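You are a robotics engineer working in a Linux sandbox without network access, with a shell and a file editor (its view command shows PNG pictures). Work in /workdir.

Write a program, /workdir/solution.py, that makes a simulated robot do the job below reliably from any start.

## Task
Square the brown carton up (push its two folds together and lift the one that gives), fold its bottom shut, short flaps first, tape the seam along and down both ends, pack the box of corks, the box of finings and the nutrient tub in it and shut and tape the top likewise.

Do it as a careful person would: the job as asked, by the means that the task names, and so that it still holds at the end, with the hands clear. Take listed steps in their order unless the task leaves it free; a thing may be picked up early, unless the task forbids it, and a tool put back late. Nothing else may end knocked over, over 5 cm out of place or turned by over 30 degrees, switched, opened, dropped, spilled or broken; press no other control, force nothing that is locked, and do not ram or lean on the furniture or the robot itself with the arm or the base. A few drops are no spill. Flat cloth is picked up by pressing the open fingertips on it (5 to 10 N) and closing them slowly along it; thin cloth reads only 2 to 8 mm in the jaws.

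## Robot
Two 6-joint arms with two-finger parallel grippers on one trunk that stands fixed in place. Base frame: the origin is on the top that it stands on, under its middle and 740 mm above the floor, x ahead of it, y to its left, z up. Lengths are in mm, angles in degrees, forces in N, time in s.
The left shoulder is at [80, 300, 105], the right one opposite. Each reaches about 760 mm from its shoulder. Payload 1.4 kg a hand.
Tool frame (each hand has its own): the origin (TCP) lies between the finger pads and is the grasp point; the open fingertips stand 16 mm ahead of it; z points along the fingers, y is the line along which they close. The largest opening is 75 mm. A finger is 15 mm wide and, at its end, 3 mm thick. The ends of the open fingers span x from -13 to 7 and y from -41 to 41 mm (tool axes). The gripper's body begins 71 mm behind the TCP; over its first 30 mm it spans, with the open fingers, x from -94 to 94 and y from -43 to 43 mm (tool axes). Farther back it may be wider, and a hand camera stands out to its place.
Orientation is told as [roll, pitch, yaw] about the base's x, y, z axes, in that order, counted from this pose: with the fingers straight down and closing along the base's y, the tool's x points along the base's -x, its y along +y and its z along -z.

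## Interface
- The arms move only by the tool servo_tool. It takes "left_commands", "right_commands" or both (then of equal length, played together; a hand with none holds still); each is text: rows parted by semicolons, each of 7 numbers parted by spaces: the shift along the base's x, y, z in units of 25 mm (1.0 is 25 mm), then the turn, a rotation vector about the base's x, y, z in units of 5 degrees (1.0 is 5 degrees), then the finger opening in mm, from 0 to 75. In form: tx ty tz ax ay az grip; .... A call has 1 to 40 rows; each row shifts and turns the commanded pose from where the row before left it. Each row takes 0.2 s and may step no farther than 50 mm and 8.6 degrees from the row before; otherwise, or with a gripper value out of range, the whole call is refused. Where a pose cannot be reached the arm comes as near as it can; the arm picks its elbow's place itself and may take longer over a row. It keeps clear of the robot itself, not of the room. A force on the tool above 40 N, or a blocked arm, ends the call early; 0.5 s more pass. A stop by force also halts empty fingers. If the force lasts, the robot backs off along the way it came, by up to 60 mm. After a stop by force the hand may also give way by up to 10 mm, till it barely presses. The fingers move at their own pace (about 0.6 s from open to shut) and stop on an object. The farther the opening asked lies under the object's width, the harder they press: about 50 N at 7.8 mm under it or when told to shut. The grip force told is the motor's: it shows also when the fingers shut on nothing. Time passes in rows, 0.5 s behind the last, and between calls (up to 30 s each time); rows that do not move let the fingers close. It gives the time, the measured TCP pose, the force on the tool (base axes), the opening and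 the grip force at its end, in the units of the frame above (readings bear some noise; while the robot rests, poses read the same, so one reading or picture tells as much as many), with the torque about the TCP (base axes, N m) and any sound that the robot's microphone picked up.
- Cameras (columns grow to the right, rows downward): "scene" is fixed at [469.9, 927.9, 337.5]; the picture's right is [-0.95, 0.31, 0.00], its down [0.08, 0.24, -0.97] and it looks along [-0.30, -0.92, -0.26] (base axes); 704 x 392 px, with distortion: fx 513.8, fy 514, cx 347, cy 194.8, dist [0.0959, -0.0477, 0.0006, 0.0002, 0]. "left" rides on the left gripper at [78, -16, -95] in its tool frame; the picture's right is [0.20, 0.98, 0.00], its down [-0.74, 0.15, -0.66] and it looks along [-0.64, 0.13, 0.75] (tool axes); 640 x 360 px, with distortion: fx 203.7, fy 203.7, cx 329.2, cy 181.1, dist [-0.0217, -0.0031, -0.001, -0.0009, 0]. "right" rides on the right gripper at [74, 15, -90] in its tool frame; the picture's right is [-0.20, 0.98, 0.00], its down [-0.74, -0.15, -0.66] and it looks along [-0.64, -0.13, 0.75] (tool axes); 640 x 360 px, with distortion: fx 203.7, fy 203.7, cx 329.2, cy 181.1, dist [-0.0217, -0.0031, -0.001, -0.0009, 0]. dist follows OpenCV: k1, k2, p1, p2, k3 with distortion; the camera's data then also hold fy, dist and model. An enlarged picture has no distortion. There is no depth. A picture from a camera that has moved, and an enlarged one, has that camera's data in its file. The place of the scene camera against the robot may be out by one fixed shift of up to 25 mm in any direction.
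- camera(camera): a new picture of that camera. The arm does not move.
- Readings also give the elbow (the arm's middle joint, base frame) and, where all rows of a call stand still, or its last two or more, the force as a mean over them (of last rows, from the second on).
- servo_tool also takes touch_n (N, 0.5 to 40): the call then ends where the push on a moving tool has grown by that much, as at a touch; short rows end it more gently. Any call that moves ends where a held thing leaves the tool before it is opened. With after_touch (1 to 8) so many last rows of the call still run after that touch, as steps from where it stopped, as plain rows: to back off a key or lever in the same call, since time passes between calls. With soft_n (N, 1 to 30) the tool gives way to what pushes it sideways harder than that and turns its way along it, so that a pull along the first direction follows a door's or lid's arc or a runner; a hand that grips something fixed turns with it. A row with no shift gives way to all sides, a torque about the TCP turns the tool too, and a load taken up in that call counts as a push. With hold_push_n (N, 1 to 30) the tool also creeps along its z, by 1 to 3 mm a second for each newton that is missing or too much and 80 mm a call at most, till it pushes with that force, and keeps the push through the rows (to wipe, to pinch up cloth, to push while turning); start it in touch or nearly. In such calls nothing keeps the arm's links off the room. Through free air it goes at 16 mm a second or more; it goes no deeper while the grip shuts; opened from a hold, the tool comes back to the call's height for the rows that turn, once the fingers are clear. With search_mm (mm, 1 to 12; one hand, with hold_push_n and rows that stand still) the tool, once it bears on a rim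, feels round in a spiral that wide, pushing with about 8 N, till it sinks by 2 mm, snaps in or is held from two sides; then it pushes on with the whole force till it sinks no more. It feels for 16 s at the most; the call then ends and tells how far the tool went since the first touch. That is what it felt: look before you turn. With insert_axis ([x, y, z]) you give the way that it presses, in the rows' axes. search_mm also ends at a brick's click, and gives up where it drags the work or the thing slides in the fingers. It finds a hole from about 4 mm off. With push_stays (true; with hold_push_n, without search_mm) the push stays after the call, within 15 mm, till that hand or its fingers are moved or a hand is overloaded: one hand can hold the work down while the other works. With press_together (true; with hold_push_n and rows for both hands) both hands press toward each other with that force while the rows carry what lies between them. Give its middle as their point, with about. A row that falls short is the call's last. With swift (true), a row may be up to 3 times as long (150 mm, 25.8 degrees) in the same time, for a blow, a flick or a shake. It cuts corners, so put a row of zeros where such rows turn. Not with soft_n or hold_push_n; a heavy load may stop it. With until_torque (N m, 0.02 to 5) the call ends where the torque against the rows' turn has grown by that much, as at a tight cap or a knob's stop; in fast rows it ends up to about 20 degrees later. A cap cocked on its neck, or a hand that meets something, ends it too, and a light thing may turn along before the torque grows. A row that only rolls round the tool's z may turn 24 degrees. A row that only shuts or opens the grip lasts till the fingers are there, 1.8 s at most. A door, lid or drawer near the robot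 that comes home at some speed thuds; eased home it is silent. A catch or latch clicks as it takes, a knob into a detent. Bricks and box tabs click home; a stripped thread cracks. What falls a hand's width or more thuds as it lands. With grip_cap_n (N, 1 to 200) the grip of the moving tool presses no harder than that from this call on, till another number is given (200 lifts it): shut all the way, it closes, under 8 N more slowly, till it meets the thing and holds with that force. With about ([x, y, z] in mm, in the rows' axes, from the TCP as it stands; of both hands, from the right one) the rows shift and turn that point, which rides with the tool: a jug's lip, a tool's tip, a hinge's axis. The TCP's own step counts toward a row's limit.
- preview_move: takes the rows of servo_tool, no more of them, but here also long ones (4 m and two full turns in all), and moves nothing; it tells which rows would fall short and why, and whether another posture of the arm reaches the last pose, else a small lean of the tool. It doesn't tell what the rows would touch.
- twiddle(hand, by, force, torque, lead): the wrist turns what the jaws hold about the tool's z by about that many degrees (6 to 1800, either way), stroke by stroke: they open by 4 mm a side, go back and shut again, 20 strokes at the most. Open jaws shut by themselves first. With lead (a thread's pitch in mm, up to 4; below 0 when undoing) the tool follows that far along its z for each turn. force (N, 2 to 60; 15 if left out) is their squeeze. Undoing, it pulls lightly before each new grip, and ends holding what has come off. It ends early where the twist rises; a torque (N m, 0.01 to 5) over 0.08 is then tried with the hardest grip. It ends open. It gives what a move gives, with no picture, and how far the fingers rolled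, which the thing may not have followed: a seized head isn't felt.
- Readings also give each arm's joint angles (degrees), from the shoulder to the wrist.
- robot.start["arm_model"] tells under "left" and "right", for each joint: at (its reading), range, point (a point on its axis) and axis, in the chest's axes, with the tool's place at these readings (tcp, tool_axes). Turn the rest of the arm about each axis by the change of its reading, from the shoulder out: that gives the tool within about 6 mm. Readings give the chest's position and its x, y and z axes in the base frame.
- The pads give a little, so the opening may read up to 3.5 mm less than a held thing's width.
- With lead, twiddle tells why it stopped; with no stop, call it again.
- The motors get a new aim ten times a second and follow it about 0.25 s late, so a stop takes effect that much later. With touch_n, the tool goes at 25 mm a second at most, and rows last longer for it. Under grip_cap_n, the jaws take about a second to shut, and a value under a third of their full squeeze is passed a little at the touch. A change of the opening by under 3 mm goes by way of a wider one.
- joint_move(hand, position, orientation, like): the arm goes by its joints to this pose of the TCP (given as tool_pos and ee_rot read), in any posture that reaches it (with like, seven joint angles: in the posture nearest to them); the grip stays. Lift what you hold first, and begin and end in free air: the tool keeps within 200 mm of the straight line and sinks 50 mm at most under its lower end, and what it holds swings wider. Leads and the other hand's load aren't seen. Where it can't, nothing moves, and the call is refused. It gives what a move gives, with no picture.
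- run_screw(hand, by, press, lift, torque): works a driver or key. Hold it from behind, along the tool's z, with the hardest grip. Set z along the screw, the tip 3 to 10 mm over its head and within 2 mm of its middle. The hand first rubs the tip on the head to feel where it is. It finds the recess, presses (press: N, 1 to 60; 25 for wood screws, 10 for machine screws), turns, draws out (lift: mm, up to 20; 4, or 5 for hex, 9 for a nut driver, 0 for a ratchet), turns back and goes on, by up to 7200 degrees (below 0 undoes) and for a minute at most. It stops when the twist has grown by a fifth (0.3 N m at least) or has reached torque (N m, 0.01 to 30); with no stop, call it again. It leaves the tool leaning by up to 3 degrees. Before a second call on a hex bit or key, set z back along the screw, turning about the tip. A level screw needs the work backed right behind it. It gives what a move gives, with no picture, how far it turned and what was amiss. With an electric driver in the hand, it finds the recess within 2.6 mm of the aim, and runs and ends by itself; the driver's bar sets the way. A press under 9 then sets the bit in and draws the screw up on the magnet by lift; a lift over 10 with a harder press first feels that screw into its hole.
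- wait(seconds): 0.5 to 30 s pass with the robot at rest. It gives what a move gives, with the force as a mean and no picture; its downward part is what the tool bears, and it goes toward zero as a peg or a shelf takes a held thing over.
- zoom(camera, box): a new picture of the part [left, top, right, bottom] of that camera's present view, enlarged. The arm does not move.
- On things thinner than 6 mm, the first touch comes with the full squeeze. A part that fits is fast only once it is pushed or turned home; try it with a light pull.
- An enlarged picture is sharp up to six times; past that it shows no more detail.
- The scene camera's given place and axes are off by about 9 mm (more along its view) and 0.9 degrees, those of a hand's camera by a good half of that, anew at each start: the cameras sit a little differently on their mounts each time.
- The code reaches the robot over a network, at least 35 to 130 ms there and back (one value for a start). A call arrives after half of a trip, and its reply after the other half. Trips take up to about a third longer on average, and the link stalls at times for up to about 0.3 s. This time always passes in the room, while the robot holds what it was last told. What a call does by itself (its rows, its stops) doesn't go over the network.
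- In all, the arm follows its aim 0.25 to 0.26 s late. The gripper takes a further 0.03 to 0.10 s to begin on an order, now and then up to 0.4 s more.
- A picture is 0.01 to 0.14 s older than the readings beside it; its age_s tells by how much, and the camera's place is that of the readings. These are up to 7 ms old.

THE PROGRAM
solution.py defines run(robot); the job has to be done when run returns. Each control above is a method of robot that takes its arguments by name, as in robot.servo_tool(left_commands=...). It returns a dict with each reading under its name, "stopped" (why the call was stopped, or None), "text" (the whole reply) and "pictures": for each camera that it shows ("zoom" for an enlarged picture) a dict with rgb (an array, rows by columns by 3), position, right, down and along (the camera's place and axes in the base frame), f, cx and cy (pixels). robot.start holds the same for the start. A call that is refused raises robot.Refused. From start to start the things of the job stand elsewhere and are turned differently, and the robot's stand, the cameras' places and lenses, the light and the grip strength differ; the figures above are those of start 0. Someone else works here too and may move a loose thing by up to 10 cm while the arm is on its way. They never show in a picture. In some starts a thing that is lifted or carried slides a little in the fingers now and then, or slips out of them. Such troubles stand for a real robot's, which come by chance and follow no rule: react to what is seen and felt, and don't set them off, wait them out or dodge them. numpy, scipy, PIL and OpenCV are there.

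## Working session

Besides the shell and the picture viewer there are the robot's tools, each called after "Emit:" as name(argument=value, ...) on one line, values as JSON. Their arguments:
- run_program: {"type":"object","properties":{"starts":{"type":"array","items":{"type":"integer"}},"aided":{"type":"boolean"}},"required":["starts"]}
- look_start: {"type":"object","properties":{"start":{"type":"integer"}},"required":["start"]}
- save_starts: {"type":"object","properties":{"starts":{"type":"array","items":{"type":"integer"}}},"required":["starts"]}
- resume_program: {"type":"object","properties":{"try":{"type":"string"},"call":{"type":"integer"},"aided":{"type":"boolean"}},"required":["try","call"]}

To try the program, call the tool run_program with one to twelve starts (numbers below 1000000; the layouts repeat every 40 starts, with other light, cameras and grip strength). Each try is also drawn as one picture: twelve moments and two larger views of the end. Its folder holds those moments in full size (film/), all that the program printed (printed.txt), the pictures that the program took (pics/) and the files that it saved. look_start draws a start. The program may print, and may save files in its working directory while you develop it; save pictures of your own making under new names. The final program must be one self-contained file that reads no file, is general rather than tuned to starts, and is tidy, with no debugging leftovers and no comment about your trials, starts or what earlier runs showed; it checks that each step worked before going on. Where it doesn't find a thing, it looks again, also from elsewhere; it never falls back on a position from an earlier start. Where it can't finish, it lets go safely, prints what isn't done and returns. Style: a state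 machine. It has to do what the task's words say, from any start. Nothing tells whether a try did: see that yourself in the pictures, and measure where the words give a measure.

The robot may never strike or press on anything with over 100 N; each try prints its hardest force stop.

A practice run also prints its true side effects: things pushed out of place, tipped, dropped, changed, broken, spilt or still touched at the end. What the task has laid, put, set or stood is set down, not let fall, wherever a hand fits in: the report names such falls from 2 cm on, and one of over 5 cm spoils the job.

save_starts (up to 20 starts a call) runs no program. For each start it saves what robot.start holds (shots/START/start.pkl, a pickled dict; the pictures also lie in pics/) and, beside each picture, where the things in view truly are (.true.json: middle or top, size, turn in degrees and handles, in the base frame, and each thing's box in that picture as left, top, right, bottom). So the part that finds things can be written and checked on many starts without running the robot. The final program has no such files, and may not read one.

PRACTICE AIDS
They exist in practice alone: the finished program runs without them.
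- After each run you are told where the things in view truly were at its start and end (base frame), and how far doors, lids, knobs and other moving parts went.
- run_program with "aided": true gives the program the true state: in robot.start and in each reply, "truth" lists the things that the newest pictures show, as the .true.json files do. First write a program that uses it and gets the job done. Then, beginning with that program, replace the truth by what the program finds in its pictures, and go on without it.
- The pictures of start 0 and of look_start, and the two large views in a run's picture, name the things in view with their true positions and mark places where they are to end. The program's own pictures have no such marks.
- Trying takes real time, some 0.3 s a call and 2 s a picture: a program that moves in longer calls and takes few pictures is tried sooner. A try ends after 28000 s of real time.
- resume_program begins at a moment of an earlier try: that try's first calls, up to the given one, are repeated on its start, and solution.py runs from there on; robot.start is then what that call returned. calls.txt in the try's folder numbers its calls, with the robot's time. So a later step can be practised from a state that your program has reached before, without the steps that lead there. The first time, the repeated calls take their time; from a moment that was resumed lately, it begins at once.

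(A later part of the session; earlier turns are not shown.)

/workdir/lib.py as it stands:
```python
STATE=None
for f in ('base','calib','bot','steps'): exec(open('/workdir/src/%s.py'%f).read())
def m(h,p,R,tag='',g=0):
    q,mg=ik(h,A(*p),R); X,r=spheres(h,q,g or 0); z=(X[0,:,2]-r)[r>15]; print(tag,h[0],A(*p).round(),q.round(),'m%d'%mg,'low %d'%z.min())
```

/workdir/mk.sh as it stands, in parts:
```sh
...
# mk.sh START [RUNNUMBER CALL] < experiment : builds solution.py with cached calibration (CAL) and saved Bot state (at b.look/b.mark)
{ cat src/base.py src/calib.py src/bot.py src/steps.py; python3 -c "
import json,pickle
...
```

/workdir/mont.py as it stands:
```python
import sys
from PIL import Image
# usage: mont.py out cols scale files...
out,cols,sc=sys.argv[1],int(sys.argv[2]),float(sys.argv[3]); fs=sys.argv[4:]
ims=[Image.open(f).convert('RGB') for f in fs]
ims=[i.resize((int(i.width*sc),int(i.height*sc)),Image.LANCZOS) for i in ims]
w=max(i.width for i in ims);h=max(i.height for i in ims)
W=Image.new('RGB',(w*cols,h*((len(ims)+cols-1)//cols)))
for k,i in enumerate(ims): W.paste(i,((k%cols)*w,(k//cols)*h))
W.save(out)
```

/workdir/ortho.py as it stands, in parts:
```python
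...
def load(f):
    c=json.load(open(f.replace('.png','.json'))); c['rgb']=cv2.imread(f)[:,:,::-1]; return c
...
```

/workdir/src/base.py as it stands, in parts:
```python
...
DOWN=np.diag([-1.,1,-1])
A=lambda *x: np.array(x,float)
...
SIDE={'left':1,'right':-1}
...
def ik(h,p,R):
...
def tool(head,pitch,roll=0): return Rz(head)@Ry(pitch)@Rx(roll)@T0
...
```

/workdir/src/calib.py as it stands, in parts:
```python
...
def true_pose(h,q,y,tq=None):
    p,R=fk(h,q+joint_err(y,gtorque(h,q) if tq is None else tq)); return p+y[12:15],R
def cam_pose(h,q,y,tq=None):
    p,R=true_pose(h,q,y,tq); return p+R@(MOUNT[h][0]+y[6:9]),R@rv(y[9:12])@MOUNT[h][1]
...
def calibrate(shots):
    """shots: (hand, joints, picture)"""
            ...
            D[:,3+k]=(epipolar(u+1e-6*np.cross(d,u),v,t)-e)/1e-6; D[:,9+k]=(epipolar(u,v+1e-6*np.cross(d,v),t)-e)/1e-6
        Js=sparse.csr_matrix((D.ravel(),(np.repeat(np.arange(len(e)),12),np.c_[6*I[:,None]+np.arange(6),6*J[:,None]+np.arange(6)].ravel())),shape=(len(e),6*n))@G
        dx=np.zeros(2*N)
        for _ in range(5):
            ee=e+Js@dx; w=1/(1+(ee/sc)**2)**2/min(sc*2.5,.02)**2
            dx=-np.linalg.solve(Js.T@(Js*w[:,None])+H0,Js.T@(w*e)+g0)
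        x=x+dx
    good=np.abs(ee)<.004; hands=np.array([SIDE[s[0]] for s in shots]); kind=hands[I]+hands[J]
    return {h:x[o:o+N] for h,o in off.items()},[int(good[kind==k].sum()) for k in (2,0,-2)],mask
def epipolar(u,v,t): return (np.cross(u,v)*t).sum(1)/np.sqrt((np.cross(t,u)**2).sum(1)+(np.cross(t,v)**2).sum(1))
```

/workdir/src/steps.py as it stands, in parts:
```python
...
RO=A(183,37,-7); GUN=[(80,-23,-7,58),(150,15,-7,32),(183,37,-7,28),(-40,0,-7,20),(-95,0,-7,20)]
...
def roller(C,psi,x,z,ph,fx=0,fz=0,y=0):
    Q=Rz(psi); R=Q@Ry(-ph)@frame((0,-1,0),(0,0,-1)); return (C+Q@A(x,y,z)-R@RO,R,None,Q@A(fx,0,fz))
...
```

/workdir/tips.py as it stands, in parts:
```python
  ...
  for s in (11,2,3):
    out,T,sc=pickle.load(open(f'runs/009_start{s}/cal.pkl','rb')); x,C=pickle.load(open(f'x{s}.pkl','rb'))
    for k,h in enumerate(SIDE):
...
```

View /workdir/pics/a.png

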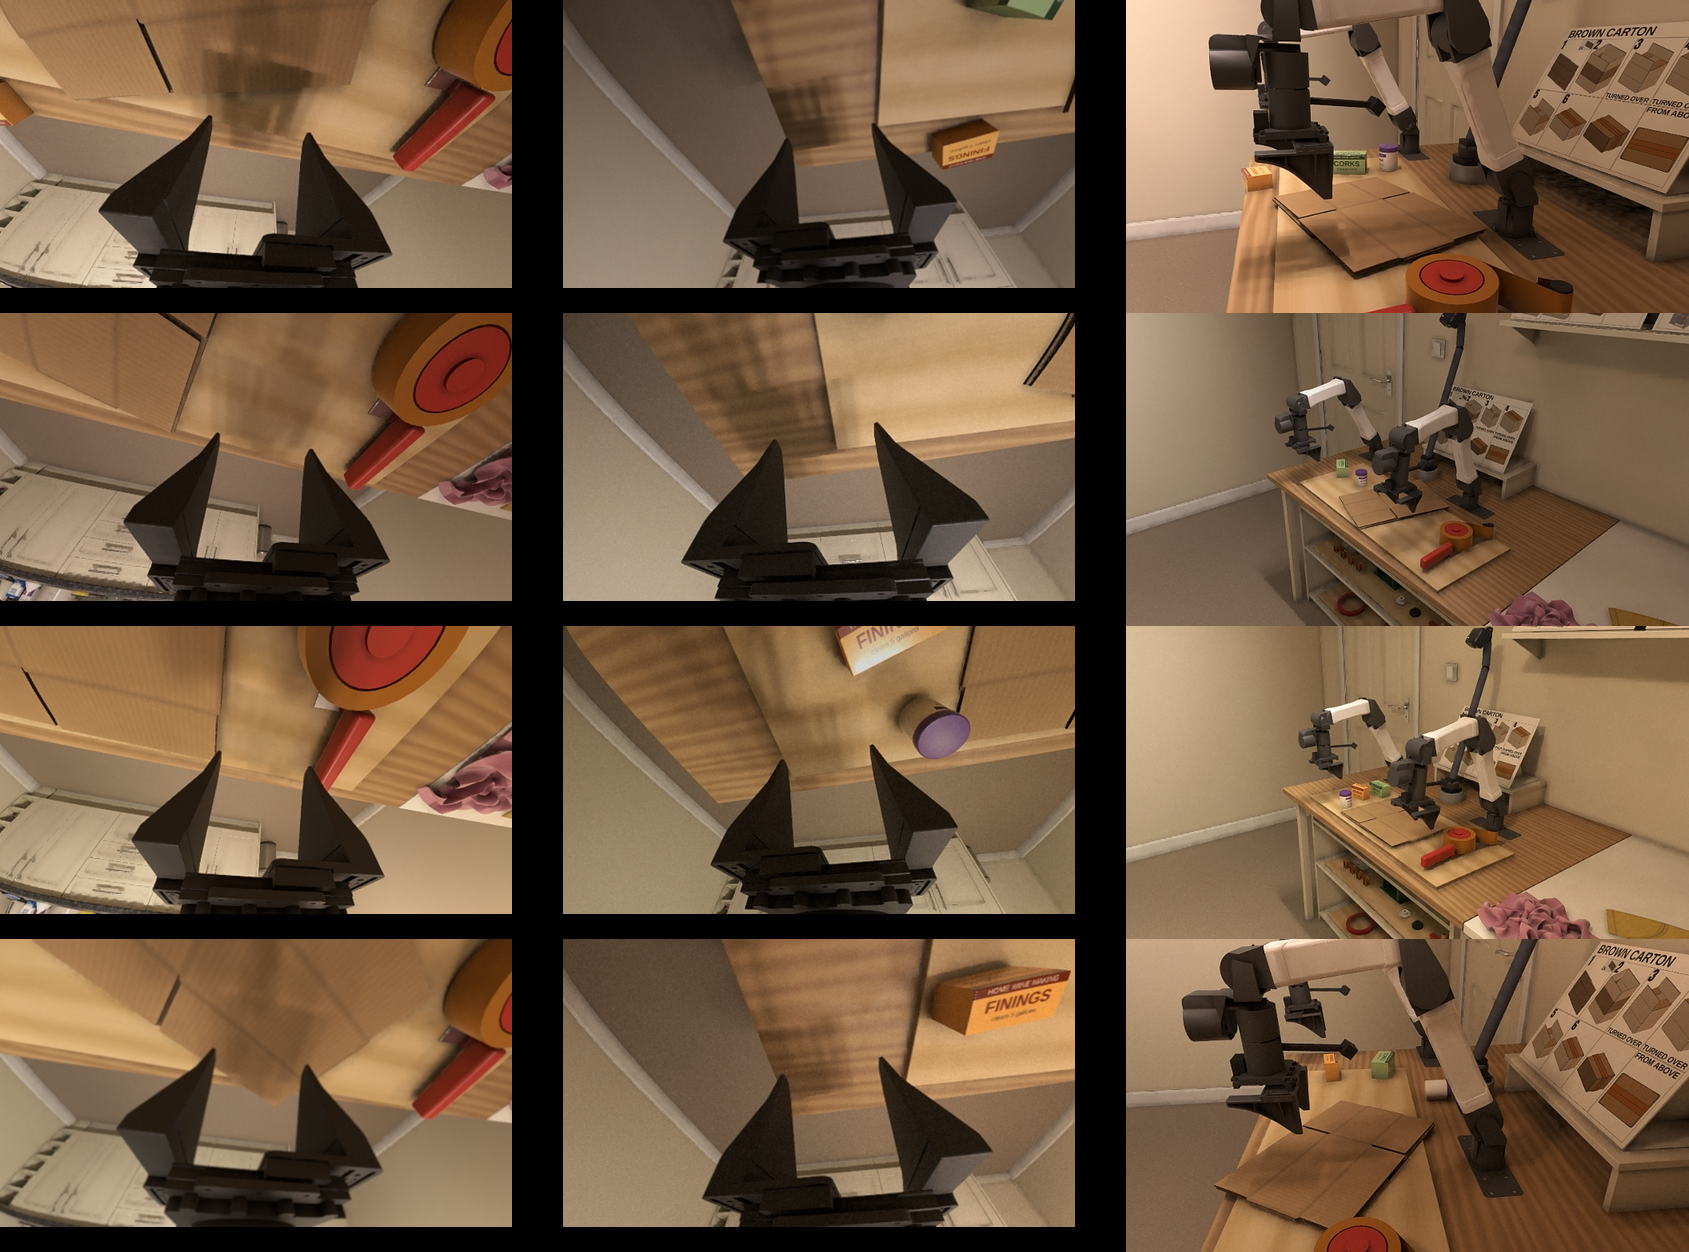

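```bash
cd /workdir && cat > t.py <<'E'
exec(open('lib.py').read())
src=open('src/calib.py').read().replace("    return {h:x[o:o+N] for h,o in off.items()},","    global DBG; DBG=(Js,w,I,J,H0,x,e)\n    return {h:x[o:o+N] for h,o in off.items()},")
exec(src)
out={}
for s in (11,2,3):
    o,T,sc=pickle.load(open(f'runs/009_start{s}/cal.pkl','rb')); shots=[(h,q,c) for h,q,_,_,c in o]
    t=time.time(); Y,n,_=calibrate(shots); print(s,n,time.time()-t)
    Js,w,I,J,H0,x,e=DBG; H={}
    for i,j in set(zip(I,J)):
        m=(I==i)&(J==j); k=(np.abs(e[m])<.004).sum(); H[i,j]=Js[m].T@(Js[m]*w[m,None])*(k>4)/(1+k/25)
    out[s]=(H,H0,x)
    for h in SIDE: print(h,Y[h][:15])
pickle.dump((out,[(h,cur) for h,q,_,cur,c in o]),open('info.pkl','wb'))
E
python3 t.py
```

```text
11 [6038, 4028, 4830] 8.71649980545044
left [  0.3  -0.4  -0.5  -4.5  -1.4  -0.6   6.2  -3.    0.7  -0.2   0.2   0.1 -13.4   4.6   4.4]
right [ 0.1 -0.5 -0.3  2.4 -1.8  2.5  5.3  1.3 -4.6  0.2 -0.5 -0.2 10.6  4.8 -3.1]
2 [5467, 4893, 6626] 9.025266408920288
left [ 0.6  0.   0.5 -1.6 -1.   1.9 -2.1  1.3  5.8 -0.3 -0.   0.  -0.4 -2.9  6.6]
right [-0.8  0.2 -0.1 -0.6  3.3  4.6 -5.6 -0.4 -3.5  0.3 -0.  -0.2  1.9 -7.7  3.7]
3 [5049, 3895, 4578] 12.340467929840088
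left [ 0.2  0.1  0.2  2.8 -0.8 -3.7  1.4 -0.1 -2.3 -0.8 -0.1  0.1 17.4  3.7  3.1]
right [-0.4  0.3  0.1  4.   0.6 -6.5 -2.3  0.2 -2.5 -0.1 -0.1  0.  19.7  5.3 -0.8]
```

```bash
cd /workdir && cat > t.py <<'E'
exec(open('lib.py').read())
out,poses=pickle.load(open('info.pkl','rb'))
WP=[('left',A(330,150,20),tool(-75,58),A(0,0,15)),('left',A(300,60,180),tool(-65,50),A(0,0,15)),('left',*roller(A(335,50,192),10,-119,-30,-20)[:2],RO),('left',*roller(A(320,45,118),10,123,-40,-50)[:2],RO),('left',A(370,530,35),DOWN,A(0,0,0)),('left',A(300,200,280),tool(-40,55),A(78,0,-95)+300*A(-.64,.13,.75)),
('right',A(365,-150,20),tool(102,31,90),A(0,0,15)),('right',A(380,20,200),tool(60,33),A(0,0,15)),('right',A(300,-150,60),DOWN,A(0,0,0)),('right',A(320,40,80),DOWN,A(0,0,0)),('right',A(330,-50,205),tool(82,0,0),A(0,0,0)),('right',A(300,-100,280),tool(40,55),A(78,0,-95)+300*A(-.64,-.13,.75))]
def f(x):
    o=[]
    for h,p,R,k in WP:
        p,R=true_pose(h,ik(h,p,R)[0],x[:27] if h=='left' else x[27:]); o.append(p+R@k)
    o=A(*o); return (o-o.mean(0)*A(1,1,0)).ravel()
G=np.array([(f(d)-f(0*d))/1e-3 for d in np.eye(54)*1e-3]).T
def cost(S):
    c=0
    for H,H0,x in out.values():
        C=np.linalg.inv(H0+sum(v for (i,j),v in H.items() if i in S and j in S)); c+=np.trace(G@C@G.T)/len(WP)/3
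    return c**.5
S=set(range(60)); keep={}
while len(S)>16:
    n={h:sum(poses[i][0]==h for i in S) for h in SIDE}; h=max(n,key=n.get)
    c,i=min((cost(S-{i}),i) for i in S if poses[i][0]==h); S.remove(i); keep[len(S)]=set(S)
    if len(S)%4==0: print(len(S),round(c,2))
for n in (40,32,24,20):
    for s in (11,2,3):
        o,T,sc=pickle.load(open(f'runs/009_start{s}/cal.pkl','rb')); shots=[(h,q,c) for i,(h,q,_,_,c) in enumerate(o) if i in keep[n]]
        Y,k,_=calibrate(shots); print(n,s,k,np.linalg.norm((f(np.r_[Y['left'],Y['right']])-f(out[s][2])).reshape(-1,3),axis=1))
for i in sorted(keep[28]):
    h,q=poses[i]; p,R=cam_pose(h,q,np.zeros(27)); print(h,q.round(),p.round(),(p-R[:,2]*p[2]/R[2,2]).round()[:2])
E
python3 t.py
```

```text
56 1.54
52 1.54
48 1.55
44 1.56
40 1.58
36 1.6
32 1.62
28 1.65
24 1.7
20 1.77
16 1.87
40 11 [3142, 2284, 2122] [0.7 0.5 1.1 1.4 0.9 0.5 0.8 0.6 0.7 1.  0.3 0.6]
40 2 [2929, 2789, 2790] [0.3 0.1 0.2 0.6 0.6 0.4 0.1 0.3 0.1 0.2 0.2 0.5]
40 3 [2394, 2161, 2045] [0.6 0.4 0.5 0.9 0.9 0.3 0.2 1.  0.5 0.5 1.  0.1]
32 11 [2155, 1724, 1332] [0.8 0.2 0.9 1.5 1.4 0.7 1.  0.8 0.8 1.3 0.6 0.6]
32 2 [2114, 1960, 1604] [0.3 0.5 0.7 0.5 0.8 0.6 0.6 0.3 0.1 0.5 0.6 0.4]
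32 3 [1578, 1355, 1188] [0.3 0.2 0.6 0.9 1.  0.6 1.  0.7 0.5 0.6 0.9 0.2]
24 11 [1186, 1070, 700] [1.  0.1 1.  2.1 2.1 0.5 1.4 1.4 1.3 1.7 1.1 1.2]
24 2 [1328, 1353, 866] [0.4 0.9 1.6 0.9 1.3 1.1 0.9 0.5 0.4 0.9 0.7 0.6]
24 3 [932, 727, 546] [0.2 0.4 0.9 1.6 1.5 0.8 1.4 0.9 0.9 1.  1.1 0.3]
20 11 [687, 759, 530] [1.4 0.4 1.2 2.  2.  0.8 1.6 1.5 1.5 1.6 1.6 1.4]
20 2 [811, 1087, 736] [0.5 0.7 1.5 0.8 1.2 1.  1.  0.5 0.5 0.9 0.6 0.5]
20 3 [399, 596, 496] [0.9 0.8 1.7 1.1 1.5 0.9 1.4 1.2 0.7 1.  1.5 0.3]
left [   0.    6.    3.   65.  -49. -105.] [419. 175. 364.] [403. 107.]
left [  13.  -19.    6.   81.  -50. -108.] [304. 229. 455.] [344. 141.]
left [ -6. -21.  13.  85. -44. -87.] [225. 145. 407.] [274. 118.]
left [ -7. -34.  38.  69. -45. -93.] [197. 146. 331.] [231. 114.]
left [  2. -35.  38.  53. -40. -96.] [235. 169. 339.] [374. 175.]
left [  48.  -29.   24.   58.  -56. -103.] [269. 347. 424.] [470. 367.]
left [-21.  -4.   5.  83. -46. -22.] [167. 158. 334.] [378. -62.]
left [-55.   8.  10.  70.  53. 106.] [355. 105. 328.] [407. 153.]
left [-67. -26.  14.  82.  26. 106.] [259. 189. 374.] [204.  48.]
left [-19. -18.   8.  68.  41. 107.] [309. 362. 421.] [509. 290.]
left [ -36.   -2.   11.   51.  -18. -101.] [266. -14. 311.] [395.  41.]
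left [ -40.    4.   -4.   72.  -26. -107.] [256. -33. 355.] [294.  28.]
left [-35.  -6.  26.  36. -62. -72.] [176.  70. 321.] [ 286. -191.]
left [-69.  27. -28.  78.  58.  80.] [300.  13. 378.] [ 496. -114.]
right [28. 10.  4. 67. 39. 81.] [280. -22. 306.] [314. -16.]
right [21. -3.  7. 73. 24. 73.] [246. -77. 317.] [ 371. -136.]
right [ 20.  -5.   5.  52.  29. 111.] [334. -61. 395.] [457. -66.]
right [ 28. -11.  11.  77.  45.  95.] [217. -62. 388.] [213. -26.]
right [-11.  -7.  17.  74.  39.  85.] [ 330. -208.  332.] [ 336. -221.]
right [ 9. -2. 22. 39. 60. 85.] [ 307. -135.  336.] [438.  14.]
right [ 11. -31.  30.  64.  36.  92.] [ 205. -128.  348.] [ 315. -134.]
right [ 35.  -2. -11.  83.  41.  54.] [150. -78. 409.] [367. 104.]
right [ 37.  13. -20.  82.  10.  73.] [240.   3. 325.] [450. -91.]
right [ 50.  19. -16.  80.  24.  24.] [162. -41. 274.] [314. 118.]
right [ 42. -21.  -2.  80.  -4. -81.] [ 272. -275.  364.] [323. 262.]
right [ 52. -31.  29.  63. -47. -99.] [ 258. -265.  372.] [ 427. -123.]
right [ 65.   9.   8.  65. -51. -98.] [314. -65. 323.] [388. -38.]
right [ 19.  40. -53.  80.  69.  87.] [425. -60. 432.] [458. 206.]
```

```bash
cd /workdir && ls runs/051_start11 runs/051_start11/pics runs/051_start11/film | head -60; python3 mont.py pics/a.png 2 1.1 $(ls runs/051_start11/pics/*zoom.png | tail -5) start0/pics/000_scene.png
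```

```text
runs/051_start11:
calls.txt
film
film.png
log.txt
pics
printed.txt
solution.py
state.pkl

runs/051_start11/film:
00_653s.png
01_653s.png
02_692s.png
03_692s.png
04_692s.png
05_692s.png
06_730s.png
07_730s.png
08_730s.png
09_730s.png
10_765s.png
11_765s.png

runs/051_start11/pics:
350_zoom.json
350_zoom.png
364_zoom.json
364_zoom.png
375_zoom.json
375_zoom.png
387_zoom.json
387_zoom.png
398_zoom.json
398_zoom.png
403_zoom.json
403_zoom.png
```

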